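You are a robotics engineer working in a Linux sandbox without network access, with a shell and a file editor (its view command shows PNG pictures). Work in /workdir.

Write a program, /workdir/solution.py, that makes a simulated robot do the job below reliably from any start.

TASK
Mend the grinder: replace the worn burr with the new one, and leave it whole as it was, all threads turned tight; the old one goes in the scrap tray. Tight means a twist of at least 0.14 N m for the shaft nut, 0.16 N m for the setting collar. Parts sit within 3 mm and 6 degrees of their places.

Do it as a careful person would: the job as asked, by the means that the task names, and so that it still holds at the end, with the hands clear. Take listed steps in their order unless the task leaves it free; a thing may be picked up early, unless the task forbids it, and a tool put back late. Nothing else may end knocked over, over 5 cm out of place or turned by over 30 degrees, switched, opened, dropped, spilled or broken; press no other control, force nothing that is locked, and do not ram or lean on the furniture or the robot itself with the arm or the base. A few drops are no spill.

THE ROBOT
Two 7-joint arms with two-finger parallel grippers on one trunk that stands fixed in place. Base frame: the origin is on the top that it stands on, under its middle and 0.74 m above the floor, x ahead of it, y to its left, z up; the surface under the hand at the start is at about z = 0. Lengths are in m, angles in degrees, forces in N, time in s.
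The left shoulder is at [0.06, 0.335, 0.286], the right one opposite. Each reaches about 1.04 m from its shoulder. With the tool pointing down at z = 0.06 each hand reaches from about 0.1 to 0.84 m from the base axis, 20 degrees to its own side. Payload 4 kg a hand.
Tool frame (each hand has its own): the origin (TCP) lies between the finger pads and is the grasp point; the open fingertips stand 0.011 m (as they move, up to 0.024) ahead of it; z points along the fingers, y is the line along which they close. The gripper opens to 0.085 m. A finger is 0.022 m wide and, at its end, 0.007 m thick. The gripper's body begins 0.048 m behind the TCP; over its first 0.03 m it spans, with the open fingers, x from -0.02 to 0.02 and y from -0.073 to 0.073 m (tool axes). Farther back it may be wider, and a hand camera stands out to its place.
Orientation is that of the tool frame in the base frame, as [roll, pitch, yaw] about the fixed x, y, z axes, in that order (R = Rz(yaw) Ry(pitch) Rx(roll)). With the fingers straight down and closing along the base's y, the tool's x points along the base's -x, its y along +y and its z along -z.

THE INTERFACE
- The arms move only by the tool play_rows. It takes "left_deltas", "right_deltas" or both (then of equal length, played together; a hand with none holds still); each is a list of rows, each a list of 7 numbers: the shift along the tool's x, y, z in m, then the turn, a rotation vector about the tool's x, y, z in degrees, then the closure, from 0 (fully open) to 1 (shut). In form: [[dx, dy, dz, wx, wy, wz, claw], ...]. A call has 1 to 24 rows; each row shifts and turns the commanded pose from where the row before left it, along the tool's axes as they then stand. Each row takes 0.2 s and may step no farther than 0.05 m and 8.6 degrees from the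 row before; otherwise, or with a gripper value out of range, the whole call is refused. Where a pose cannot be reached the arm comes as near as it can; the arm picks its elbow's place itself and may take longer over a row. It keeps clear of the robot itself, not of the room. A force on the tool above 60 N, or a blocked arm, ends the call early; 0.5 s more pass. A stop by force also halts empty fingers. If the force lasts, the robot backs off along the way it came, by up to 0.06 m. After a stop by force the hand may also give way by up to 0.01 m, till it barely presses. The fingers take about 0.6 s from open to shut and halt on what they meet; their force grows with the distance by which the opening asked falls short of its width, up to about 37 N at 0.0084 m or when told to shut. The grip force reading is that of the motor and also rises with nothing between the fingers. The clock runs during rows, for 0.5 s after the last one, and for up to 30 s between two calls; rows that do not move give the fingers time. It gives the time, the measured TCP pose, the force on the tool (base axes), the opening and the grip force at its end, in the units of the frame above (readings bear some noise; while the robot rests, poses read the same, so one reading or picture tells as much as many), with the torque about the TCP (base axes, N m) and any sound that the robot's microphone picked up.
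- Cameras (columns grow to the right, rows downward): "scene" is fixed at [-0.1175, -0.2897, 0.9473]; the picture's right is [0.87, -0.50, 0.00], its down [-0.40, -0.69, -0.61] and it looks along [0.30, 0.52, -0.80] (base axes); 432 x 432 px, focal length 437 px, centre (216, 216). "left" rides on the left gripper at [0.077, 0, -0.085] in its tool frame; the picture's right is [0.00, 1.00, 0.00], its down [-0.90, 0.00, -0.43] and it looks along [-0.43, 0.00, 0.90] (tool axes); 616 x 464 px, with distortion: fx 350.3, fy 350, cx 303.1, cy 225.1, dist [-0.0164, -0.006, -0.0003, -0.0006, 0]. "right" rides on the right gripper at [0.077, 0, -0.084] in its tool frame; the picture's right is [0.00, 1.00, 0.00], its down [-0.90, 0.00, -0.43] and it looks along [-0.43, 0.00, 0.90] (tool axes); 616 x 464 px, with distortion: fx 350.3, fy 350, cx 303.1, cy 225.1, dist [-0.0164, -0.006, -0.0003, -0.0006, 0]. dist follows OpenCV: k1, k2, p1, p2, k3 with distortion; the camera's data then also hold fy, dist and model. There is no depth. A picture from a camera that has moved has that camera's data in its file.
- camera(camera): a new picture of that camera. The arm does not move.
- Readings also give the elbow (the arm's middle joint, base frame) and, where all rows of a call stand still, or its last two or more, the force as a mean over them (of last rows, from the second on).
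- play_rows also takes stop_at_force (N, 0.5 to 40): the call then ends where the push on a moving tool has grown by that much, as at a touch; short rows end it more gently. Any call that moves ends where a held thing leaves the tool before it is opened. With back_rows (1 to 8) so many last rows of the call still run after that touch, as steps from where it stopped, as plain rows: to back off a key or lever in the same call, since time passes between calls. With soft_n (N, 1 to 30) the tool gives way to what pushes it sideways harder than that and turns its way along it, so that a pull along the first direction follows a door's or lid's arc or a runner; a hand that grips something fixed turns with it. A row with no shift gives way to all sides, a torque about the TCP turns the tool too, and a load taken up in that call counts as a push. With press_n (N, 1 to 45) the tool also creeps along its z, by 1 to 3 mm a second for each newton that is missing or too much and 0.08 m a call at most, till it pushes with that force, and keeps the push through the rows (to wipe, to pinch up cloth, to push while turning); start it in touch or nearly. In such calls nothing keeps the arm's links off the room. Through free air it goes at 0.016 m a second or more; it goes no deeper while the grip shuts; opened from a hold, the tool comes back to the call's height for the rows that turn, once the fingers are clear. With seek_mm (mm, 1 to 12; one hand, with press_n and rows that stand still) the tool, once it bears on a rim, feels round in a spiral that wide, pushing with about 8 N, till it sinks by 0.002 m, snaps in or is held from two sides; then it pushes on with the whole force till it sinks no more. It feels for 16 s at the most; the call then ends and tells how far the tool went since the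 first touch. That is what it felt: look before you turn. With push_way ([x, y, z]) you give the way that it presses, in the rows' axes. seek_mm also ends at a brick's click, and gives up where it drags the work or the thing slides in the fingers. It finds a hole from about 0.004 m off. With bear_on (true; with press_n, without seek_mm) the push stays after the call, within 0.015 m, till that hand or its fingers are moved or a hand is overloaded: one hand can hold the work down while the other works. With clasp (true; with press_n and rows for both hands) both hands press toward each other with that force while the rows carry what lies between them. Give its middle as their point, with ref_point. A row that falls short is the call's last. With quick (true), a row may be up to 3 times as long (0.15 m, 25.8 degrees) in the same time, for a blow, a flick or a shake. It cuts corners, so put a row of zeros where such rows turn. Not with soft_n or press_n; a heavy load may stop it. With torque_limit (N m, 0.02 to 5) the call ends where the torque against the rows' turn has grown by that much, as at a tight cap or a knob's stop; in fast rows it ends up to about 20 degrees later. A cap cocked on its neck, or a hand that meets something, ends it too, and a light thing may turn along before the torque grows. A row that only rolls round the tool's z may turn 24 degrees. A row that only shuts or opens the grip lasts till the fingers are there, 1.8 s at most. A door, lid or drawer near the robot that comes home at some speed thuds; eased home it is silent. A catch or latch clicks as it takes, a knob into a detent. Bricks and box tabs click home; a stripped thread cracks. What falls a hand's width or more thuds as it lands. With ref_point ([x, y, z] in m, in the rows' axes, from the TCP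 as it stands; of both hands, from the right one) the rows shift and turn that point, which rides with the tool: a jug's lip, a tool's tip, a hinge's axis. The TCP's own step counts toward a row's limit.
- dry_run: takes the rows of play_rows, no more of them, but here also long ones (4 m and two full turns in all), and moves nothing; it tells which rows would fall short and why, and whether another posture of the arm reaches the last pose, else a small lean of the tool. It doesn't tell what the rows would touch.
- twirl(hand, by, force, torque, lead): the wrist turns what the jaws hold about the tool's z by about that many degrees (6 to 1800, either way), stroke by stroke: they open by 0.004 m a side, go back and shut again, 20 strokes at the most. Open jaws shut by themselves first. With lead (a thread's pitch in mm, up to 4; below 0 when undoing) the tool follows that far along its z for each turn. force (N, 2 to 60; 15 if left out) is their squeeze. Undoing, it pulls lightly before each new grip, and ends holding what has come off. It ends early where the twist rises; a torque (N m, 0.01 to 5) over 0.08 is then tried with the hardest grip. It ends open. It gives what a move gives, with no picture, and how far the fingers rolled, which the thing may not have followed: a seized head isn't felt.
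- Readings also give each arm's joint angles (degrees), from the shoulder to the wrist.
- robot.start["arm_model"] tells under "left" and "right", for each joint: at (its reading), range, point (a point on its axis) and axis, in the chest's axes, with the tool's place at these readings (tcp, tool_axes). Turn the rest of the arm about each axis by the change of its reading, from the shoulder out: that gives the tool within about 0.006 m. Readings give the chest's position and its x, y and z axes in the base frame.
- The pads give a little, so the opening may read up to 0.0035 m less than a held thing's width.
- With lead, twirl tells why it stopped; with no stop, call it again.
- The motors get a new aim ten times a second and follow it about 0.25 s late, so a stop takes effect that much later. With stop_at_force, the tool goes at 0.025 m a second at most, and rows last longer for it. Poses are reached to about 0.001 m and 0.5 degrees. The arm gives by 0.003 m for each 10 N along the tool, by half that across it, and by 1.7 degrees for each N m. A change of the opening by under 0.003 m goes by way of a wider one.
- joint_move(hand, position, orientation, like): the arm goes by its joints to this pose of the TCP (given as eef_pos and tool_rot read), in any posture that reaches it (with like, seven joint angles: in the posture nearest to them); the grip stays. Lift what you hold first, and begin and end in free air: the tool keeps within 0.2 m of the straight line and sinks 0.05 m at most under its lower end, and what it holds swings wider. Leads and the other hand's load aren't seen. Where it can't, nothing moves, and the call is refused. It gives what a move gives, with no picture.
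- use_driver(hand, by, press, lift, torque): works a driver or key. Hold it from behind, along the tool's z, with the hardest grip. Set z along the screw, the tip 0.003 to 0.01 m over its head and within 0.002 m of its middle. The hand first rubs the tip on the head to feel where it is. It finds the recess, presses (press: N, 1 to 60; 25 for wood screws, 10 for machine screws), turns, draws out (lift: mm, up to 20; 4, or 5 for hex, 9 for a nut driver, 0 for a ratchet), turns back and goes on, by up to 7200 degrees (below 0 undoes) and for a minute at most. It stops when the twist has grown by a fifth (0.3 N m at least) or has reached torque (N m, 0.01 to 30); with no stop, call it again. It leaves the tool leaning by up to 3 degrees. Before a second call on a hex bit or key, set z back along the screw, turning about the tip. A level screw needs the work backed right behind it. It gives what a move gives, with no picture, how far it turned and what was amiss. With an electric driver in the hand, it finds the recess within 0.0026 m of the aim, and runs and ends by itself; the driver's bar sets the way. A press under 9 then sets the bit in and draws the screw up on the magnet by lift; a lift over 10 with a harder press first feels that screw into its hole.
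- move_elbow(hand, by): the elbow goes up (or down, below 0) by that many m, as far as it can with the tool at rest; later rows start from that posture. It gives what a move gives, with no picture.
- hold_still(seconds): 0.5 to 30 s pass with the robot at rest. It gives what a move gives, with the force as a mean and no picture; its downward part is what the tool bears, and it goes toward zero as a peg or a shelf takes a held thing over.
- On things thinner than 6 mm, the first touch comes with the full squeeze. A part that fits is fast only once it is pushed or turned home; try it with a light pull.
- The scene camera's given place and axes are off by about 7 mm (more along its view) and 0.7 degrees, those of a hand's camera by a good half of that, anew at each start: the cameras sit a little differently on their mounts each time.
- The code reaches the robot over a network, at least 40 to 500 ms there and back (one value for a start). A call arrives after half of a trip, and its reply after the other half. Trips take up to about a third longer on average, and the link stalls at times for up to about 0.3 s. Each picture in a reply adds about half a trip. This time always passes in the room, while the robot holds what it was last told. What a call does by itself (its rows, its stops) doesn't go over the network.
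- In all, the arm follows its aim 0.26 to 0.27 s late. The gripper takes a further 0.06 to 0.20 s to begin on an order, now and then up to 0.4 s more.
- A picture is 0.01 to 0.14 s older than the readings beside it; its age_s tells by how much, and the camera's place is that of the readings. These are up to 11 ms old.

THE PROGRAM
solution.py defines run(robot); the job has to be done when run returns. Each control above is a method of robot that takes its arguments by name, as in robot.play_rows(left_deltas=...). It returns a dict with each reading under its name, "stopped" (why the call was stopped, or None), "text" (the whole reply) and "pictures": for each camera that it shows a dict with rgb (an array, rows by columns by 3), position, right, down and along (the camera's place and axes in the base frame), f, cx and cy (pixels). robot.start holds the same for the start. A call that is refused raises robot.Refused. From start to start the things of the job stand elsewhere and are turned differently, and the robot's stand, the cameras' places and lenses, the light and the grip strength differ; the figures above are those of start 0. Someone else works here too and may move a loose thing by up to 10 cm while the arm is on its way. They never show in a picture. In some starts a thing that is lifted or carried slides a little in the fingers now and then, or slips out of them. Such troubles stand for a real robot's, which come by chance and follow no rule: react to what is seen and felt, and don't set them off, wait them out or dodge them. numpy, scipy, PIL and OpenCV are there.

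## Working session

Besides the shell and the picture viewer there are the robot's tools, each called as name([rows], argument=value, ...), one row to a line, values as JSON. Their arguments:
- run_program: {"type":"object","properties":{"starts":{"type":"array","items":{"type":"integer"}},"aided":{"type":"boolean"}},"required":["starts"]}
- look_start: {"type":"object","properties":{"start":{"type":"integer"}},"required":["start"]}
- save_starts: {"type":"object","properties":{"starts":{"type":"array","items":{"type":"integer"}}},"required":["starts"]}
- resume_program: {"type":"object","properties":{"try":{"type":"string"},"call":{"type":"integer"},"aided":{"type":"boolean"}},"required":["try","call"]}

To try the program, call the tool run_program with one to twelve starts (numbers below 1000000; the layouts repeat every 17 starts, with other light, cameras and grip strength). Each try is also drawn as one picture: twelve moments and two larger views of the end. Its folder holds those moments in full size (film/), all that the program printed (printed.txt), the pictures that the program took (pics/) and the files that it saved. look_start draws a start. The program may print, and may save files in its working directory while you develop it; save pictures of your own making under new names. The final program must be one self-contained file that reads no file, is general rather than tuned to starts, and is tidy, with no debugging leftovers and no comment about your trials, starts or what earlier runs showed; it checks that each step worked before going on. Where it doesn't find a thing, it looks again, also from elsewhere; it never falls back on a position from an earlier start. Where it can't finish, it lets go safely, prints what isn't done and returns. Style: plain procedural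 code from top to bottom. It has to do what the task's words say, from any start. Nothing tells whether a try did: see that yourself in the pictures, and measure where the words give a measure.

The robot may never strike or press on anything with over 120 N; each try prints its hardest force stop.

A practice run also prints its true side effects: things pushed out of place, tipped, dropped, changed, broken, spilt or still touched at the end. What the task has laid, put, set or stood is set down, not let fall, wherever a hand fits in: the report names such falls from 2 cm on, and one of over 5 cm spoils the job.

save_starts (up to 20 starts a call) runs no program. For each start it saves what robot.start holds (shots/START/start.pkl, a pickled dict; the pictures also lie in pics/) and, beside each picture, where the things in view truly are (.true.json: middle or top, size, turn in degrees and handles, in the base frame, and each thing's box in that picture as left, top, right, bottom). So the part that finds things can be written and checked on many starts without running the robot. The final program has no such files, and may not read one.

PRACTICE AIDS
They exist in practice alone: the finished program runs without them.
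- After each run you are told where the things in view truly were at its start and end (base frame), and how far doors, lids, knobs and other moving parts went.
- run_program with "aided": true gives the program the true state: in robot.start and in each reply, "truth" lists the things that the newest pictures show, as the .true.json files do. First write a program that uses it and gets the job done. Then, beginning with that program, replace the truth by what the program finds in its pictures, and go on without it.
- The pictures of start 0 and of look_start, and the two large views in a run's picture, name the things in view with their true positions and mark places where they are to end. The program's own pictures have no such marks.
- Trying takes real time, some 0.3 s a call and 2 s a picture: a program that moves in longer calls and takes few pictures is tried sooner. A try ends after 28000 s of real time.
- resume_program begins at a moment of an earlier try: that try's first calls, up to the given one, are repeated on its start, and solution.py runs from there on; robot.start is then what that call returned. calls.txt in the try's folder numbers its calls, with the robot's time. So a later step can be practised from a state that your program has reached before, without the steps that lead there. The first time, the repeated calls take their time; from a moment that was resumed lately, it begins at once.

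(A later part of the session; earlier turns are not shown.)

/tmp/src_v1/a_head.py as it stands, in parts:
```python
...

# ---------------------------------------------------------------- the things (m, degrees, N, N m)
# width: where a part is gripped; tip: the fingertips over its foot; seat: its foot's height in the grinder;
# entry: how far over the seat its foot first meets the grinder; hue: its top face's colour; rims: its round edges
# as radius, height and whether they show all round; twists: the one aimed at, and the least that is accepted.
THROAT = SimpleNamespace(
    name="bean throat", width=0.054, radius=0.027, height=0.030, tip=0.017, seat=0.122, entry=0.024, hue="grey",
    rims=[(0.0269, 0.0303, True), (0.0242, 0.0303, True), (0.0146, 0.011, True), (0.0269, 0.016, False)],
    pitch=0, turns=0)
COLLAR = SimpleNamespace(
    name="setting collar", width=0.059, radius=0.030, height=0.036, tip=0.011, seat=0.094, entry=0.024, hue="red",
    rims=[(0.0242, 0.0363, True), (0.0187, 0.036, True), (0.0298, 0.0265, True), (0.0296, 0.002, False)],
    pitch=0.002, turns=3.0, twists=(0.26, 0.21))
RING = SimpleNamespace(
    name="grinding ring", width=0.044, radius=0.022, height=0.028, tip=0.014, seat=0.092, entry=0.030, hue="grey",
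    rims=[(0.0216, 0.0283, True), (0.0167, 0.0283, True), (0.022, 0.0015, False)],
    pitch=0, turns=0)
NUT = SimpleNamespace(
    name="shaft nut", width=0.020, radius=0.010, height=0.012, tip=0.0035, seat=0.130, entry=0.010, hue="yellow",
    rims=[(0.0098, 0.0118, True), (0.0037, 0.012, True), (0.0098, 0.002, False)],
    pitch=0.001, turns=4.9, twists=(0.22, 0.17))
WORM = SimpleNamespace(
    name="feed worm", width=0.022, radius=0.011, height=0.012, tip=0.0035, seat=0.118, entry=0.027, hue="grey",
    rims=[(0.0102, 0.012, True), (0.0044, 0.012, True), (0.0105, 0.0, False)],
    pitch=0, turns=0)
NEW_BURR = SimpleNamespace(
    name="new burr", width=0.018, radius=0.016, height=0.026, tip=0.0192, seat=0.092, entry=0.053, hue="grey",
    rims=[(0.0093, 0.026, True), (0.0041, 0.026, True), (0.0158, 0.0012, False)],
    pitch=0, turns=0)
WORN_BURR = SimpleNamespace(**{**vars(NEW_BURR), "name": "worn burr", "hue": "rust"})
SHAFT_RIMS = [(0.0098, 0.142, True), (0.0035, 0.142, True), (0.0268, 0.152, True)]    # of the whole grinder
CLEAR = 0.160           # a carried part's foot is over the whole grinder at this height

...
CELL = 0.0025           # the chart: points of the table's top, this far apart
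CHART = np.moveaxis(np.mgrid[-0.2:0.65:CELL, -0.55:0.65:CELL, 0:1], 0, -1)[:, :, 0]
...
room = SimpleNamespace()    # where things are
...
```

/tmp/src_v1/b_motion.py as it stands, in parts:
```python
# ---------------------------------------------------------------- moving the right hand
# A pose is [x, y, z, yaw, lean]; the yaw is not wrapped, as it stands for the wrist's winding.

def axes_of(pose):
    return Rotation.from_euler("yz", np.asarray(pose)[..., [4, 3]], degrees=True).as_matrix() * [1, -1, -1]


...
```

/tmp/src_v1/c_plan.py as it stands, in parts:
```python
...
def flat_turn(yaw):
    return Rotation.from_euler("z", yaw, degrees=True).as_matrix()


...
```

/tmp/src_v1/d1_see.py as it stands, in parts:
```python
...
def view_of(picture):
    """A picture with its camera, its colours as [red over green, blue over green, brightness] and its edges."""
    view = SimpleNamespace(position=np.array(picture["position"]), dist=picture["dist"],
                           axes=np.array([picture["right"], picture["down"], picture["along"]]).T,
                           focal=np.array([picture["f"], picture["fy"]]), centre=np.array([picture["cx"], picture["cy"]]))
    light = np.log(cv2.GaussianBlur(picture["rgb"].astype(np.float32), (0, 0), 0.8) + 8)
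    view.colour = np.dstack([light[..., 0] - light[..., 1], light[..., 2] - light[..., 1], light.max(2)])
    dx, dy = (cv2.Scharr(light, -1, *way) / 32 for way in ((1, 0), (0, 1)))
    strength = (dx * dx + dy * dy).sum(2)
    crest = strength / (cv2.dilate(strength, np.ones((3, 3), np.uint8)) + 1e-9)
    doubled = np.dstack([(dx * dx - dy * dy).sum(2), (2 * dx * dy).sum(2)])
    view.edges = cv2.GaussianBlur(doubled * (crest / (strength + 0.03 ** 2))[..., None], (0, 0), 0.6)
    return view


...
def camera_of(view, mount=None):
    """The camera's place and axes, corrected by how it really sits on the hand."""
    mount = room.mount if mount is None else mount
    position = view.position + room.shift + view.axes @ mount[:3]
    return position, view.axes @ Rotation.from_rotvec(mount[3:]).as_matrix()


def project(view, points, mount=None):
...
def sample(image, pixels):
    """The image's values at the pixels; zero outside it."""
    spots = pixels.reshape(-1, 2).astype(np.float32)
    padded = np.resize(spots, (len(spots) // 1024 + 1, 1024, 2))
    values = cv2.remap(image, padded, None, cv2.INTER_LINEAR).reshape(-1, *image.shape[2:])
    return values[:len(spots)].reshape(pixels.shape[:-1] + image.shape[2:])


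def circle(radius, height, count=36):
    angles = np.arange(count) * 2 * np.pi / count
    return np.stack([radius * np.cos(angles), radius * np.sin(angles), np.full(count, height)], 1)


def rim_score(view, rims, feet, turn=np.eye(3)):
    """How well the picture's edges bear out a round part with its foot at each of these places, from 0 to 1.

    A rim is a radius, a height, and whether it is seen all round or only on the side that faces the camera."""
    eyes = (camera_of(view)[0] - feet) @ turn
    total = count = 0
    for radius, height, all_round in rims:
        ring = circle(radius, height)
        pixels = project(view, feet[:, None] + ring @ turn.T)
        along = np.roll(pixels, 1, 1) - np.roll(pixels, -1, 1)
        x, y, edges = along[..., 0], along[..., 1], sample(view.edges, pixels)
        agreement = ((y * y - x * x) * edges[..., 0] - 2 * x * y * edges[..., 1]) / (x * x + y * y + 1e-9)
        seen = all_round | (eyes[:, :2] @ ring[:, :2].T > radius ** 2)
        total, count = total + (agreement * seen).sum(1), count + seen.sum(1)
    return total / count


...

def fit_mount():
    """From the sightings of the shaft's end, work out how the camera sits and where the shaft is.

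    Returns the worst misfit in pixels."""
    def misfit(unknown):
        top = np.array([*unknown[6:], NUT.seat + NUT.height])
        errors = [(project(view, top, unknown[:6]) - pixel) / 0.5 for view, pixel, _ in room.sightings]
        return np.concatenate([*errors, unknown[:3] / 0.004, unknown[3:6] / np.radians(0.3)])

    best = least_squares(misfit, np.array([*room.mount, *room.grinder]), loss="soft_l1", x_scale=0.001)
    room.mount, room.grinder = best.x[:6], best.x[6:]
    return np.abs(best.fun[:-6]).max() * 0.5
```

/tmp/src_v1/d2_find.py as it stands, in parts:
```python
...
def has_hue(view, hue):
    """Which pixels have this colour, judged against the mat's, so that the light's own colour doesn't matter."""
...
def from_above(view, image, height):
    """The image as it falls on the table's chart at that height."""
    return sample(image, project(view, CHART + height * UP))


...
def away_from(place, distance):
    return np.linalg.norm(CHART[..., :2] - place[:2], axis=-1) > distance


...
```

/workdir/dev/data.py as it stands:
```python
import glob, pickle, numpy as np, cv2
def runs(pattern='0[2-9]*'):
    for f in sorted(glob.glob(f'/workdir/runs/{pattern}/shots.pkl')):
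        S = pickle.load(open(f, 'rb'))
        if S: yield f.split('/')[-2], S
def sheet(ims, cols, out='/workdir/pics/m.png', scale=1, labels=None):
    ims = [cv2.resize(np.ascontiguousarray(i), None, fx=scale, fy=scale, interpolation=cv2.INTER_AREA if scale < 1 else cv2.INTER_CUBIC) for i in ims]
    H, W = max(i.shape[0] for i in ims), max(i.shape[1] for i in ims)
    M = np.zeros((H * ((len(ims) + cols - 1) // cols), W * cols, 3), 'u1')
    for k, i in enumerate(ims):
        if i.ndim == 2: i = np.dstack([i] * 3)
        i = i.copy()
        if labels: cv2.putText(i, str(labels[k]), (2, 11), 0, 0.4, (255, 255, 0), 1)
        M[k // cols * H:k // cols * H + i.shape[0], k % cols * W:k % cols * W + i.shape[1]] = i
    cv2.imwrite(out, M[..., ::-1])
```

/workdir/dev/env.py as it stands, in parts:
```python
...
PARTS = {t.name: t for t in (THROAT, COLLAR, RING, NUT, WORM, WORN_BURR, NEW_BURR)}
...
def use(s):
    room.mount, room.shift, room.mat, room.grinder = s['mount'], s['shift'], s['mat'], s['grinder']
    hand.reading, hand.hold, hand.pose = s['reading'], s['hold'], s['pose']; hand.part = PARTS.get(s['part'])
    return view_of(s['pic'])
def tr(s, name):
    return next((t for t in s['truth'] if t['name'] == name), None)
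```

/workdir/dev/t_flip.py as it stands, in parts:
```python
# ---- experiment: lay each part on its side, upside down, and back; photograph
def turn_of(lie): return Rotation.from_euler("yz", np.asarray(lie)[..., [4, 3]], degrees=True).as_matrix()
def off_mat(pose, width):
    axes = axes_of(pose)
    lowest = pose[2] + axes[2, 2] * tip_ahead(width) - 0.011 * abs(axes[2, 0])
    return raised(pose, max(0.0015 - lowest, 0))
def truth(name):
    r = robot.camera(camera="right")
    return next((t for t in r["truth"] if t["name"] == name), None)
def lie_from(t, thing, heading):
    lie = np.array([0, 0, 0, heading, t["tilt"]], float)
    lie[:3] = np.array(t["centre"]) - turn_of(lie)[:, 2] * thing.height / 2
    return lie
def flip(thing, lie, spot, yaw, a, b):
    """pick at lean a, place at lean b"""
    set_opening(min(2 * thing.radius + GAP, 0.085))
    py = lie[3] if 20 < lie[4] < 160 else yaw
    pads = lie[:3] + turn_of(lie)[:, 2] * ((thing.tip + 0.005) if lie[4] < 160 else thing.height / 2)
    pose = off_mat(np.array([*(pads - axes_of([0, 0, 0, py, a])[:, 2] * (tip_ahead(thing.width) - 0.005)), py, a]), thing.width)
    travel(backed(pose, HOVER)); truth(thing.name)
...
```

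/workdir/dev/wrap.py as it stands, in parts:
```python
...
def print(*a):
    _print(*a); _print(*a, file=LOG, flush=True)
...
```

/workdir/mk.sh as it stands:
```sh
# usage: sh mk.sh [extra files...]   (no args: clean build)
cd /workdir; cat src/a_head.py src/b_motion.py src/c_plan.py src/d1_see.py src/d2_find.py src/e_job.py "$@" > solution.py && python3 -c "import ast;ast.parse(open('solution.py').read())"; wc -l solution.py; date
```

```bash
cd /workdir && cp -r src old/src_v1b && python3 - <<'E'
import re
p='src/a_head.py'; s=open(p).read()
a=s.index('# ---------------------------------------------------------------- the things'); b=s.index('CLEAR = 0.160')
s=s[:a]+'''# ---------------------------------------------------------------- the things (m, degrees, N, N m)
# width: where a part is gripped; tip: the fingertips over its foot; seat: its foot's height in the grinder;
# entry: how far over the seat its foot first meets the grinder; profile: radius and height of its rims, from the
# lower bore round the outside to the upper bore; rests: the tilts at which it can lie on the table.
THROAT = SimpleNamespace(
    name="bean throat", width=0.054, radius=0.027, height=0.030, tip=0.017, seat=0.122, entry=0.024, hue="grey",
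    profile=[(0.0149, 0), (0.0175, 0), (0.018, 0.008), (0.0242, 0.008), (0.0269, 0.016), (0.0269, 0.0303),
             (0.0242, 0.0303), (0.0146, 0.011)], rests=(0, 60, 90, 180), pitch=0, turns=0)
COLLAR = SimpleNamespace(
    name="setting collar", width=0.059, radius=0.030, height=0.036, tip=0.011, seat=0.094, entry=0.024, hue="red",
    profile=[(0.0266, 0), (0.0295, 0.001), (0.0296, 0.026), (0.0242, 0.0363), (0.0188, 0.036)],
    rests=(0, 90, 180), pitch=0.002, turns=3.0)
RING = SimpleNamespace(
    name="grinding ring", width=0.044, radius=0.022, height=0.028, tip=0.014, seat=0.092, entry=0.030, hue="grey",
    profile=[(0.0167, 0), (0.0218, 0.0005), (0.0216, 0.028), (0.0167, 0.0283)], rests=(0, 90), pitch=0, turns=0)
NUT = SimpleNamespace(
    name="shaft nut", width=0.020, radius=0.010, height=0.012, tip=0.0035, seat=0.130, entry=0.010, hue="yellow",
    profile=[(0.0037, 0), (0.0098, 0.001), (0.0098, 0.0118), (0.0037, 0.012)], rests=(0, 90), pitch=0.001, turns=4.9)
WORM = SimpleNamespace(
    name="feed worm", width=0.022, radius=0.011, height=0.012, tip=0.0035, seat=0.118, entry=0.027, hue="grey",
    profile=[(0.0044, 0), (0.0105, 0), (0.0103, 0.012), (0.0044, 0.012)], rests=(0, 90), pitch=0, turns=0)
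NEW_BURR = SimpleNamespace(
    name="new burr", width=0.018, radius=0.016, height=0.026, tip=0.0192, seat=0.092, entry=0.053, hue="grey",
    profile=[(0.005, 0), (0.0157, 0.0005), (0.0091, 0.0165), (0.0092, 0.026), (0.0041, 0.026)],
    rests=(0, 107, 180), pitch=0, turns=0)
WORN_BURR = SimpleNamespace(**{**vars(NEW_BURR), "name": "worn burr", "hue": "rust"})
GRINDER = SimpleNamespace(height=0.152, profile=[(0.0268, 0.152), (0.0098, 0.142), (0.0035, 0.142)])    # from above
'''+s[b:]
open(p,'w').write(s)

p='src/d1_see.py'; s=open(p).read()
a=s.index('def rim_score'); b=s.index('def fit_mount')
s=s[:a]+'''def outline(thing, eyes):
    """The rims and flanks of a part as curves, and which of their points are seen, for eyes in its own axes."""
    out, up = np.hypot(eyes[:, :1], eyes[:, 1:2]), eyes[:, 2:]
    angles, shares = np.arange(32) * np.pi / 16, np.linspace(0.1, 0.9, 6)
    faces = list(zip(thing.profile, thing.profile[1:]))
    facing = [(z1 - z0) * (out * np.cos(angles) - r0) > (r1 - r0) * (up - z0) for (r0, z0), (r1, z1) in faces]
    curves = [(r, z, angles, np.any(facing[max(k - 1, 0):k + 1], 0)) for k, (r, z) in enumerate(thing.profile)]
    for (r0, z0), (r1, z1) in faces:
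        if z1 > z0 + 0.005:
            cosine = (r0 + (r1 - r0) * (up - z0) / (z1 - z0)) / (out + 1e-9)
            curves += [(r0 + (r1 - r0) * shares, z0 + (z1 - z0) * shares, side * np.arccos(cosine.clip(-1, 1)),
                        np.abs(cosine) < 1) for side in (-1, 1)]
    brim, level = max(thing.profile)
    for k, (r, z, angle, seen) in enumerate(curves):
        share = (level - z) / (up - z)
        passing = np.hypot(r * np.cos(angle) * (1 - share) + out * share, r * np.sin(angle) * (1 - share))
        hidden = (share > 0) & (passing < 0.95 * brim) & (k < thing.profile.index((brim, level)) or up < 0)
        angle = angle + np.arctan2(eyes[:, 1:2], eyes[:, :1])
        yield np.stack(np.broadcast_arrays(r * np.cos(angle), r * np.sin(angle), z), -1), seen & ~hidden


def outline_score(view, thing, lies, blurred=False):
    """How well the picture's edges bear out the part in each of these lies, from 0 to 1."""
    turns, total, count = turn_of(lies), 0, 0
    for curve, seen in outline(thing, ((camera_of(view)[0] - lies[:, None, :3]) @ turns)[:, 0]):
        pixels = project(view, lies[:, None, :3] + curve @ turns.transpose(0, 2, 1))
        x, y = np.moveaxis(np.gradient(pixels, axis=1), -1, 0)
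        edges = sample(view.blurred if blurred else view.edges, pixels)
        agreement = ((y * y - x * x) * edges[..., 0] - 2 * x * y * edges[..., 1]) / (x * x + y * y + 1e-9)
        total, count = total + (agreement * seen).sum(1), count + seen.sum(1)
    return total / np.maximum(count, 1)


def best_lie(views, thing, guess, spread, penalty=np.zeros(5)):
    """The lie within that spread of the guess that the views bear out best, and its score.

    It tries lies at random, then ever closer about the best ones. The penalty is per unit of change."""
    random, spread = np.random.default_rng(0), np.array(spread)
    fine = np.minimum(spread, [0.002, 0.002, 0.002, 10, 6])
    changes, count = np.zeros((1, 5)), int(np.clip(8 * np.prod(spread[fine > 0] / fine[fine > 0]), 400, 20000))
    for stage, reach in enumerate([spread, fine, fine / 2, fine / 4, fine / 10]):
        changes = np.resize(changes, (count, 5)) + random.uniform(-1, 1, (count, 5)) * reach
        lies = guess + changes.clip(-spread, spread)
        lies[:, :3] = guess[:3] + (lies[:, :3] - guess[:3]) @ flat_turn(guess[3]).T
        lies[:, :3] += (turn_of(guess)[:, 2] - turn_of(lies)[:, :, 2]) * thing.height / 2
        scores = np.mean([outline_score(view, thing, lies, stage == 0) for view in views], 0)
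        order = np.argsort(np.abs(changes) @ penalty - scores)
        changes, count = changes[order[:30 // (stage + 1)]], 900 // (stage + 1)
    return lies[order[0]], scores[order[0]]


'''+s[b:]
s=s.replace('''(0, 0), 0.6)
    return view''','''(0, 0), 0.6)
    view.blurred = 2 * cv2.GaussianBlur(view.edges, (0, 0), 1.8)
    return view''')
open(p,'w').write(s)

p='src/b_motion.py'; s=open(p).read()
s=s.replace('''def axes_of(pose):
    return Rotation.from_euler("yz", np.asarray(pose)[..., [4, 3]], degrees=True).as_matrix() * [1, -1, -1]
''','''def turn_of(lie):
    return Rotation.from_euler("yz", np.asarray(lie)[..., [4, 3]], degrees=True).as_matrix()


def axes_of(pose):
    return turn_of(pose) * [1, -1, -1]


def resting(thing, place, heading=0.0, tilt=0.0):
    """The lie of a part that rests at this tilt on the floor, with its middle over that place of it."""
    turn = turn_of([0, 0, 0, heading, tilt])
    lowest = min(z * turn[2, 2] - r * abs(turn[2, 0]) for r, z in thing.profile)
    return np.array([*(place[:2] - turn[:2, 2] * thing.height / 2), place[2] - lowest, heading, tilt])


def middle_of(thing, lie):
    return lie[:3] + turn_of(lie)[:, 2] * thing.height / 2
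''')
s=s.replace('''# A pose is [x, y, z, yaw, lean]; the yaw is not wrapped, as it stands for the wrist's winding.
''','''# A pose is [x, y, z, yaw, lean]; the yaw is not wrapped, as it stands for the wrist's winding.
# A part's lie is [x, y, z, heading, tilt] of its foot's middle and its axis.
''')
open(p,'w').write(s)
E
cat > /tmp/v4.py <<'E'
exec(open('/workdir/dev/env.py').read())
import time
def overlay(s,v,th,lie,size=200,col=(0,255,0)):
    c=middle_of(th,lie); d=np.linalg.norm(camera_of(v)[0]-c); R=int(350*th.radius*1.9/d); p=np.round(project(v,c)).astype(int).clip([0,0],[615,463])
    im=np.pad(s['pic']['rgb'],((R,R),(R,R),(0,0)))[p[1]:p[1]+2*R,p[0]:p[0]+2*R]
    im=(255*(cv2.resize(im,(size,size),interpolation=cv2.INTER_CUBIC)/255)**0.7).astype('u1')
    T=turn_of(lie)
    for cur,seen in outline(th,((camera_of(v)[0]-lie[:3])@T)[None]):
        for q in project(v,lie[:3]+cur[0]@T.T)[np.broadcast_to(seen,cur.shape[:2])[0]]:
            cv2.circle(im,tuple(np.round((q-p+R+0.5)*size/(2*R)-0.5).astype(int).tolist()),1,col,-1)
    return im
if __name__=='__main__':
  ims=[];lab=[];items=[]
  for n,S in runs('034*'):
    for s in S:
        t=tr(s,s['watch'])
        if t and s['tag'].endswith('truth') and 0<t['centre'][2]<0.05:
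            v=use(s); c=np.array(t['centre']); d=np.linalg.norm(camera_of(v)[0]-c)
            if d<0.25 and (t['tilt']>0 or n[-1] in '04' and d<0.2): items.append((t['name'],t['tilt'],n,s,c,d))
  items.sort(key=lambda x:(x[0][-4:],x[1]))
  for name,tilt,n,s,c,d in items:
    v=use(s); th=PARTS[name]; t0=time.time()
    res=[best_lie([v],th,resting(th,c*[1,1,0]+[0.005,-0.004,0],0,r),[0.012,0.012,0,180*(0<r<180),0]) for r in th.rests]
    k=int(np.argmax([r[1] for r in res])); lie=res[k][0]
    print(n[-3:],name,tilt,round(d,2),[round(float(r[1]),2) for r in res],np.round((middle_of(th,lie)-c)*1e3,1),np.round(lie[3:]),round(time.time()-t0,1))
    ims.append(overlay(s,v,th,lie)); lab.append(f'{n[-3:]} {name[-6:]} {tilt} {lie[4]:.0f} {res[k][1]:.2f}')
  sheet(ims,8,labels=lab)
E
python3 /tmp/v4.py
```

```text
304 shaft nut 0 0.18 [0.67, 0.33] [ 0.5 -0.1  0. ] [0. 0.] 0.2
302 shaft nut 90 0.19 [0.3, 0.41] [-0.5 -0.1 -0.2] [63. 90.] 0.2
302 shaft nut 90 0.22 [0.18, 0.32] [12.4 -0.2 -0.2] [-71.  90.] 0.2
305 shaft nut 180 0.19 [0.7, 0.34] [-0.2  0.1  0. ] [0. 0.] 0.2
305 shaft nut 180 0.22 [0.68, 0.31] [-0.1  0.1  0. ] [0. 0.] 0.2
300 worn burr 0 0.18 [0.48, 0.3, 0.18] [-0.5 -0.1  0. ] [0. 0.] 0.3
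304 new burr 0 0.18 [0.38, 0.3, 0.28] [0.3 0.6 0. ] [0. 0.] 0.3
300 new burr 107 0.18 [0.14, 0.33, 0.3] [ 2.5 -2.6 -0.4] [-68. 107.] 0.3
300 new burr 107 0.22 [0.2, 0.35, 0.28] [ 0.1 -2.6 -0.4] [ 42. 107.] 0.3
301 new burr 107 0.18 [0.16, 0.39, 0.29] [ 9.1 -1.2 -0.4] [-83. 107.] 0.3
301 new burr 107 0.22 [0.23, 0.44, 0.31] [ 0.3 -0.1 -0.4] [ 14. 107.] 0.3
305 worn burr 107 0.19 [0.16, 0.43, 0.26] [-1.   1.  -0.4] [-110.  107.] 0.3
305 worn burr 107 0.22 [0.15, 0.43, 0.17] [-0.3 -0.1 -0.4] [-110.  107.] 0.3
302 new burr 180 0.19 [0.19, 0.33, 0.55] [-0.4  0.1  0. ] [  0. 180.] 0.3
302 new burr 180 0.22 [0.2, 0.31, 0.58] [-0.3 -0.1  0. ] [  0. 180.] 0.3
306 new burr 180 0.23 [0.18, 0.31, 0.67] [ 0.1 -1.5  0. ] [  0. 180.] 0.3
306 new burr 180 0.18 [0.2, 0.39, 0.6] [ 0.  -1.2  0. ] [  0. 180.] 0.3
306 new burr 180 0.21 [0.16, 0.3, 0.62] [ 0.1 -1.4  0. ] [  0. 180.] 0.3
300 setting collar 0 0.18 [0.62, 0.28, 0.39] [0.2 0.1 0. ] [0. 0.] 0.3
304 setting collar 0 0.18 [0.66, 0.31, 0.41] [-0.1  0.5  0. ] [0. 0.] 0.3
304 grinding ring 90 0.18 [0.2, 0.48] [ 0.2  0.  -0.2] [-86.  90.] 0.2
304 grinding ring 90 0.21 [0.29, 0.36] [ 3.8  4.5 -0.2] [105.  90.] 0.2
301 grinding ring 180 0.18 [0.53, 0.27] [-0.4 -0.4  0. ] [0. 0.] 0.2
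301 grinding ring 180 0.22 [0.66, 0.29] [-0.4 -0.4  0. ] [0. 0.] 0.2
302 grinding ring 180 0.19 [0.61, 0.31] [ 0.1 -0.   0. ] [0. 0.] 0.2
302 grinding ring 180 0.22 [0.6, 0.27] [ 0.2 -0.6  0. ] [0. 0.] 0.2
300 bean throat 0 0.18 [0.5, 0.31, 0.27, 0.2] [-0.4  0.7  0. ] [0. 0.] 0.7
304 bean throat 0 0.18 [0.51, 0.29, 0.25, 0.26] [0.9 0.1 0. ] [0. 0.] 0.7
305 bean throat 180 0.19 [0.28, 0.32, 0.23, 0.49] [0.3 0.8 0.3] [  0. 180.] 0.7
305 bean throat 180 0.22 [0.31, 0.35, 0.23, 0.53] [0.4 0.5 0.3] [  0. 180.] 0.7
300 feed worm 90 0.18 [0.15, 0.41] [ 0.4  0.7 -0.5] [-124.   90.] 0.2
300 feed worm 90 0.22 [0.28, 0.39] [14.6 -4.3 -0.5] [-33.  90.] 0.2
305 feed worm 90 0.19 [0.11, 0.35] [ 16.2 -13.4  -0.5] [48. 90.] 0.2
305 feed worm 90 0.22 [0.17, 0.32] [ -2.7 -16.   -0.5] [-15.  90.] 0.2
```

View /workdir/pics/m.png

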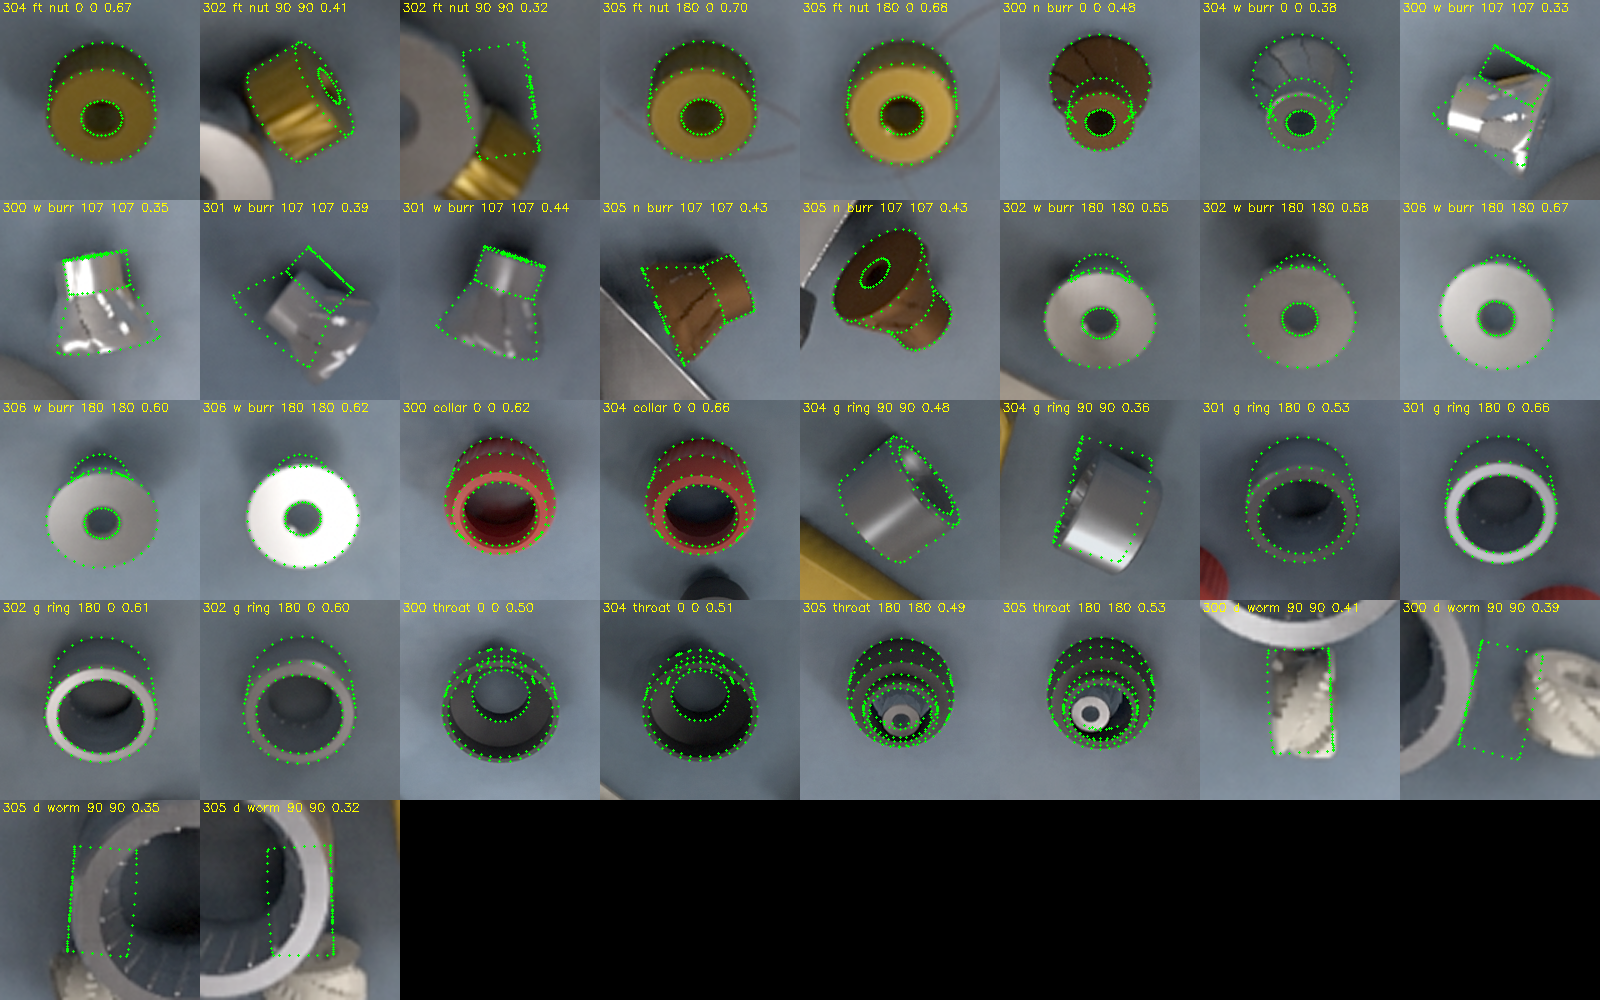

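```bash
cd /workdir && python3 - <<'E'
p='src/d1_see.py'; s=open(p).read()
a=s.index('def outline(');  b=s.index('def best_lie')
s=s[:a]+'''def faces_of(thing):
    """The faces of a part's profile: the first corner, the run to the next and the outward normal, each as r, z."""
    corners = np.array(thing.profile)
    runs = np.diff(corners, axis=0)
    return list(zip(corners, runs, runs[:, ::-1] * [1, -1] / np.linalg.norm(runs, axis=1, keepdims=True)))


def round_axis(radius, height, angle):
    return np.stack(np.broadcast_arrays(radius * np.cos(angle), radius * np.sin(angle), height), -1)


def outline(thing, eyes):
    """The rims and flanks of a part as curves, and how well their points are seen, for eyes in its own axes."""
    out, up = np.hypot(eyes[:, :1], eyes[:, 1:2]), eyes[:, 2:]
    angles, shares = np.arange(32) * np.pi / 16, np.linspace(0.1, 0.9, 8)
    facing = [(outward * (out * np.cos(angles) - r) + upward * (up - z)) / np.hypot(out, up)
              for (r, z), _, (outward, upward) in faces_of(thing)]
    curves = [(r, z, angles, np.clip(3 * np.max(facing[max(k - 1, 0):k + 1], 0), 0, 1))
              for k, (r, z) in enumerate(thing.profile)]
    for (r, z), (widening, rise), _ in faces_of(thing):
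        if rise > 0.005:
            cosine = np.clip((r + widening * (up - z) / rise) / (out + 1e-9), -1, 1)
            curves += [(r + widening * shares, z + rise * shares, side * np.arccos(cosine),
                        out / np.hypot(out, up) * (np.abs(cosine) < 1)) for side in (-1, 1)]
    brim, level = max(thing.profile)
    for r, z, angle, seen in curves:
        share = (level - z) / (up - z)
        passing = np.hypot(r * np.cos(angle) * (1 - share) + out * share, r * np.sin(angle) * (1 - share))
        hidden = (share > 0) & (passing < 0.95 * brim) & (np.max(z) != thing.profile[-1][1] or up < 0)
        yield round_axis(r, z, angle + np.arctan2(eyes[:, 1:2], eyes[:, :1])), seen * ~hidden


def outline_score(view, thing, lies, blurred=False):
    """How well the picture's edges bear out the part in each of these lies, from 0 to 1."""
    turns, total, count = turn_of(lies), 0, 0
    for curve, seen in outline(thing, ((camera_of(view)[0] - lies[:, None, :3]) @ turns)[:, 0]):
        pixels = project(view, lies[:, None, :3] + curve @ turns.transpose(0, 2, 1))
        x, y = np.moveaxis(np.gradient(pixels, axis=1), -1, 0)
        edges = sample(view.blurred if blurred else view.edges, pixels)
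        agreement = ((y * y - x * x) * edges[..., 0] - 2 * x * y * edges[..., 1]) / (x * x + y * y + 1e-9)
        total, count = total + (agreement * seen).sum(1), count + seen.sum(1)
    return total / np.maximum(count, 1)


def hue_score(view, thing, lies):
    """The share of the part's upturned faces, in each of these lies, on which its own colour is seen."""
    turns, total, count = turn_of(lies), 0, 0
    colour, angles = has_hue(view, thing.hue), np.arange(16) * np.pi / 8
    for corner, run, normal in faces_of(thing):
        upturned = turns[:, 2] @ round_axis(*normal, angles).T > 0.65
        for share in (0.3, 0.7) if upturned.any() else ():
            points = lies[:, None, :3] + round_axis(*corner + share * run, angles) @ turns.transpose(0, 2, 1)
            total, count = total + (sample(colour, project(view, points)) * upturned).sum(1), count + upturned.sum(1)
    return total / np.maximum(count, 1)


def lie_score(view, thing, lies, blurred=False):
    return outline_score(view, thing, lies, blurred) * np.minimum(0.3 + hue_score(view, thing, lies), 1)


'''+s[b:]
s=s.replace("np.mean([outline_score(view, thing, lies, stage == 0)","np.mean([lie_score(view, thing, lies, stage == 0)")
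open(p,'w').write(s)
E
python3 /tmp/v4.py
```

```text
304 shaft nut 0 0.18 [0.67, 0.33] [ 0.5 -0.2  0. ] [0. 0.] 0.3Traceback (most recent call last):
  File "/tmp/v4.py", line 26, in <module>
    ims.append(overlay(s,v,th,lie)); lab.append(f'{n[-3:]} {name[-6:]} {tilt} {lie[4]:.0f} {res[k][1]:.2f}')
               ~~~~~~~^^^^^^^^^^^^
  File "/tmp/v4.py", line 9, in overlay
    for q in project(v,lie[:3]+cur[0]@T.T)[np.broadcast_to(seen,cur.shape[:2])[0]]:
             ~~~~~~~~~~~~~~~~~~~~~~~~~~~~~^^^^^^^^^^^^^^^^^^^^^^^^^^^^^^^^^^^^^^^^
IndexError: arrays used as indices must be of integer (or boolean) type
```

```bash
cd /workdir && sed -i 's/np.broadcast_to(seen,cur.shape\[:2\])\[0\]\]/np.broadcast_to(seen,cur.shape[:2])[0]>0.3]/' /tmp/v4.py && python3 /tmp/v4.py
```

```text
304 shaft nut 0 0.18 [0.67, 0.33] [ 0.5 -0.2  0. ] [0. 0.] 0.3
302 shaft nut 90 0.19 [0.29, 0.4] [-0.2  0.3 -0.2] [-117.   90.] 0.3
302 shaft nut 90 0.22 [0.16, 0.35] [-0.4  0.8 -0.2] [-115.   90.] 0.3
305 shaft nut 180 0.19 [0.7, 0.34] [-0.2  0.1  0. ] [0. 0.] 0.3
305 shaft nut 180 0.22 [0.69, 0.31] [-0.1  0.1  0. ] [0. 0.] 0.3
300 worn burr 0 0.18 [0.52, 0.21, 0.18] [-0.6 -0.1  0. ] [0. 0.] 0.4
304 new burr 0 0.18 [0.42, 0.24, 0.22] [0.4 0.6 0. ] [0. 0.] 0.4
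300 new burr 107 0.18 [0.15, 0.29, 0.28] [-1.4  0.2 -0.4] [ 42. 107.] 0.4
300 new burr 107 0.22 [0.22, 0.3, 0.21] [-1.4 -0.7 -0.4] [ 43. 107.] 0.4
301 new burr 107 0.18 [0.17, 0.34, 0.24] [ 0.5 -0.8 -0.4] [ 18. 107.] 0.4
301 new burr 107 0.22 [0.23, 0.37, 0.21] [ 0.2 -0.1 -0.4] [ 14. 107.] 0.4
305 worn burr 107 0.19 [0.15, 0.42, 0.27] [-0.8  1.1 -0.4] [-110.  107.] 0.4
305 worn burr 107 0.22 [0.12, 0.43, 0.15] [-0.4 -0.1 -0.4] [-110.  107.] 0.4
302 new burr 180 0.19 [0.21, 0.24, 0.58] [-0.3  0.   0. ] [  0. 180.] 0.4
302 new burr 180 0.22 [0.15, 0.21, 0.6] [-0.3 -0.   0. ] [  0. 180.] 0.4
306 new burr 180 0.23 [0.19, 0.19, 0.68] [ 0.1 -1.5  0. ] [  0. 180.] 0.4
306 new burr 180 0.18 [0.23, 0.23, 0.62] [ 0.  -1.3  0. ] [  0. 180.] 0.4
306 new burr 180 0.21 [0.18, 0.18, 0.63] [ 0.1 -1.4  0. ] [  0. 180.] 0.4
300 setting collar 0 0.18 [0.63, 0.3, 0.39] [0.2 0.1 0. ] [0. 0.] 0.4
304 setting collar 0 0.18 [0.66, 0.3, 0.41] [-0.1  0.5  0. ] [0. 0.] 0.4
304 grinding ring 90 0.18 [0.2, 0.47] [ 0.2  0.1 -0.2] [-86.  90.] 0.3
304 grinding ring 90 0.21 [0.22, 0.36] [ 3.8 -0.4 -0.2] [97. 90.] 0.3
301 grinding ring 180 0.18 [0.54, 0.2] [-0.4 -0.4  0. ] [0. 0.] 0.3
301 grinding ring 180 0.22 [0.69, 0.2] [-0.3 -0.4  0. ] [0. 0.] 0.3
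302 grinding ring 180 0.19 [0.62, 0.26] [0.1 0.  0. ] [0. 0.] 0.3
302 grinding ring 180 0.22 [0.62, 0.18] [ 0.3 -0.6  0. ] [0. 0.] 0.3
300 bean throat 0 0.18 [0.56, 0.32, 0.27, 0.2] [-0.5  0.7  0. ] [0. 0.] 1.0
304 bean throat 0 0.18 [0.58, 0.29, 0.26, 0.26] [0.9 0.1 0. ] [0. 0.] 1.0
305 bean throat 180 0.19 [0.24, 0.33, 0.24, 0.51] [0.3 0.8 0.3] [  0. 180.] 1.0
305 bean throat 180 0.22 [0.27, 0.36, 0.23, 0.53] [0.4 0.5 0.3] [  0. 180.] 1.0
300 feed worm 90 0.18 [0.17, 0.38] [ 0.1  0.2 -0.5] [-125.   90.] 0.3
300 feed worm 90 0.22 [0.26, 0.31] [ 1.4  0.4 -0.5] [56. 90.] 0.3
305 feed worm 90 0.19 [0.11, 0.22] [-0.6  0.4 -0.5] [-113.   90.] 0.2
305 feed worm 90 0.22 [0.18, 0.22] [ -7.  -11.   -0.5] [160.  90.] 0.3
```

```bash
cd /workdir && cat > /tmp/v5.py <<'E'
exec(open('/workdir/dev/env.py').read())
def mean_within(chart, inner, outer):
    span = np.arange(-round(outer / CELL), round(outer / CELL) + 1) * CELL
    distance = np.hypot(span, span[:, None])
    ring = ((distance >= inner) & (distance <= outer)).astype(np.float32)
    return cv2.filter2D(chart, -1, ring / ring.sum())
def spot_chart(thing, view):
    colour = from_above(view, has_hue(view, thing.hue), thing.height)
    floor = from_above(view, has_hue(view, "mat"), thing.height)
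    inside = mean_within(colour, 0, thing.radius+0.002); 
    around = mean_within(colour, 1.3*thing.radius + 0.004, 1.3*thing.radius + 0.012)
    ground = mean_within(floor, 1.3*thing.radius + 0.004, 1.3*thing.radius + 0.012)
    return np.maximum(inside - around, 0) * np.minimum(ground * 2, 1)
def spots(thing, views, known):
    chart = np.max([spot_chart(thing, v) for v in views], 0)
    chart *= away_from(room.grinder, 0.06)
    for c, r in known: chart *= away_from(c, r + 0.005)
    out = []
    for _ in range(6):
        if chart.max() < 0.08: break
        place = CHART.reshape(-1, 3)[chart.argmax()]; out.append((place, chart.max())); chart *= away_from(place, thing.radius + 0.015)
    return out
if __name__=='__main__':
  for n,S in runs('034*'):
    L=[s for s in S if s['tag'].endswith('look_round/look') and s['n']>100]
    if not L: continue
    V=[use(s) for s in L]; T={}
    for s in S: T.update({t['name']:t for t in s['truth']})
    for name,th in PARTS.items():
        t=T.get(name)
        if not t or not 0<t['centre'][2]<0.05: continue
        c=np.array(t['centre'])
        known=[(np.array(T[k]['centre']),PARTS[k].radius) for k in PARTS if k!=name and k in T and T[k]['centre'][2]<0.05]
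        o=spots(th,V,known)
        print(n[-3:],name,t['tilt'],c[:2],[(('*%d'%(np.linalg.norm(p[:2]-c[:2])*1e3) if np.linalg.norm(p[:2]-c[:2])<0.03 else '(%.2f %.2f)'%tuple(p[:2]))+' %.2f'%s) for p,s in o])
  for n,S in list(runs('029*'))+list(runs('03[14]*')):
    L=[s for s in S if 'survey' in s['tag']]; nxt=next(s for s in S if 'calibrate' in s['tag']); use(nxt); V=[view_of(s['pic']) for s in L]
    T={}
    for s in L: T.update({t['name']:t for t in s['truth']})
    if 'new burr' not in T: continue
    c=np.array(T['new burr']['centre']); o=spots(NEW_BURR,V,[]); r=[]
    for p,s in o:
        sc=max(best_lie([v],NEW_BURR,resting(NEW_BURR,p),[0.01,0.01,0,0,0])[1] for v in V)
        r.append(('*%d'%(np.linalg.norm(p[:2]-c[:2])*1e3) if np.linalg.norm(p[:2]-c[:2])<0.03 else '(%.2f %.2f)'%tuple(p[:2]))+' %.2f/%.2f'%(s,sc))
    print(n,len(V),r)
E
python3 /tmp/v5.py
```

```text
300 bean throat 0 [0.194 0.067] ['*1 0.92', '(0.29 0.17) 0.77', '(0.20 0.18) 0.68', '(0.01 0.03) 0.64', '(0.18 0.40) 0.63', '(0.03 0.21) 0.62']
300 setting collar 0 [ 0.393 -0.112] ['*6 0.71', '(0.35 -0.10) 0.13', '(0.37 -0.16) 0.10', '(0.41 -0.08) 0.08']
300 grinding ring 0 [ 0.456 -0.03 ] ['(0.29 0.17) 0.78', '(0.18 0.39) 0.64', '(0.03 0.21) 0.64', '(0.02 0.03) 0.62', '(-0.01 -0.14) 0.59', '(0.04 -0.02) 0.56']
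300 shaft nut 0 [ 0.454 -0.084] ['(0.11 -0.05) 0.82', '*1 0.68', '(0.19 -0.03) 0.55', '(0.21 -0.14) 0.54', '(0.12 -0.15) 0.53', '(0.14 -0.04) 0.35']
300 feed worm 90 [ 0.422 -0.006] ['*1 0.88', '(0.09 -0.30) 0.59', '(0.03 0.05) 0.56', '(0.03 0.03) 0.56', '(0.04 -0.02) 0.56', '(0.17 0.39) 0.55']
300 worn burr 0 [ 0.276 -0.036] ['(0.20 -0.14) 0.56', '*9 0.52', '(0.13 -0.15) 0.44', '(0.11 -0.05) 0.40', '(0.12 -0.11) 0.33', '(0.16 -0.15) 0.31']
300 new burr 107 [0.084 0.003] ['*6 0.78', '(0.28 0.17) 0.70', '(0.04 0.02) 0.64', '(0.08 -0.30) 0.61', '(0.04 0.20) 0.59', '(0.18 0.38) 0.59']
301 bean throat 0 [ 0.352 -0.098] ['(0.15 0.42) 0.63', '*17 0.61', '(0.20 0.18) 0.60', '(0.08 -0.30) 0.59', '(0.04 -0.01) 0.57', '(0.36 0.44) 0.57']
301 setting collar 0 [0.107 0.122] ['*13 0.91', '(0.13 0.07) 0.18', '(0.15 0.14) 0.17', '(0.09 0.15) 0.09']
301 grinding ring 180 [0.113 0.037] ['(0.15 0.41) 0.67', '(0.04 -0.01) 0.66', '(0.08 -0.30) 0.63', '(0.20 0.17) 0.60', '(-0.01 0.21) 0.59', '(0.04 0.03) 0.58']
301 new burr 107 [ 0.375 -0.042] ['(0.04 -0.00) 0.71', '(0.18 0.11) 0.66', '(-0.01 0.20) 0.63', '(0.15 0.41) 0.63', '(0.09 -0.30) 0.61', '(0.04 0.03) 0.60']
305 bean throat 180 [ 0.353 -0.107] ['(0.01 -0.04) 0.65', '(0.15 0.40) 0.63', '(0.08 -0.30) 0.61', '(0.01 0.20) 0.58', '(0.04 -0.01) 0.56', '(0.20 0.18) 0.56']
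305 grinding ring 0 [ 0.25  -0.021] ['(0.15 0.40) 0.66', '*8 0.66', '(0.01 0.20) 0.65', '(0.08 -0.30) 0.65', '(0.02 -0.04) 0.60', '(0.04 -0.01) 0.59']
305 shaft nut 180 [ 0.421 -0.288] ['*3 0.66', '(0.19 -0.14) 0.54', '(0.13 -0.01) 0.53', '(0.11 -0.11) 0.52', '(0.20 -0.01) 0.43', '(0.11 -0.06) 0.39']
305 feed worm 90 [0.24  0.008] ['*0 0.76', '(0.04 -0.00) 0.68', '(0.13 0.17) 0.58', '(0.02 0.30) 0.57', '(-0.02 0.05) 0.55', '(-0.02 -0.05) 0.55']
305 worn burr 107 [0.161 0.145] ['*5 0.66', '(0.18 -0.13) 0.54', '(0.12 -0.12) 0.47', '(0.20 -0.02) 0.35', '(0.13 -0.02) 0.33', '(0.11 -0.06) 0.23']
305 new burr 0 [ 0.349 -0.104] ['(0.04 -0.02) 0.64', '(0.16 0.39) 0.62', '(0.01 0.19) 0.62', '(0.04 0.02) 0.61', '(0.09 -0.30) 0.60', '(0.14 0.17) 0.56']Traceback (most recent call last):
  File "/tmp/v5.py", line 37, in <module>
    L=[s for s in S if 'survey' in s['tag']]; nxt=next(s for s in S if 'calibrate' in s['tag']); use(nxt); V=[view_of(s['pic']) for s in L]
                                                                                                 ~~~^^^^^
  File "<string>", line 41, in use
KeyError: 'mount'
```

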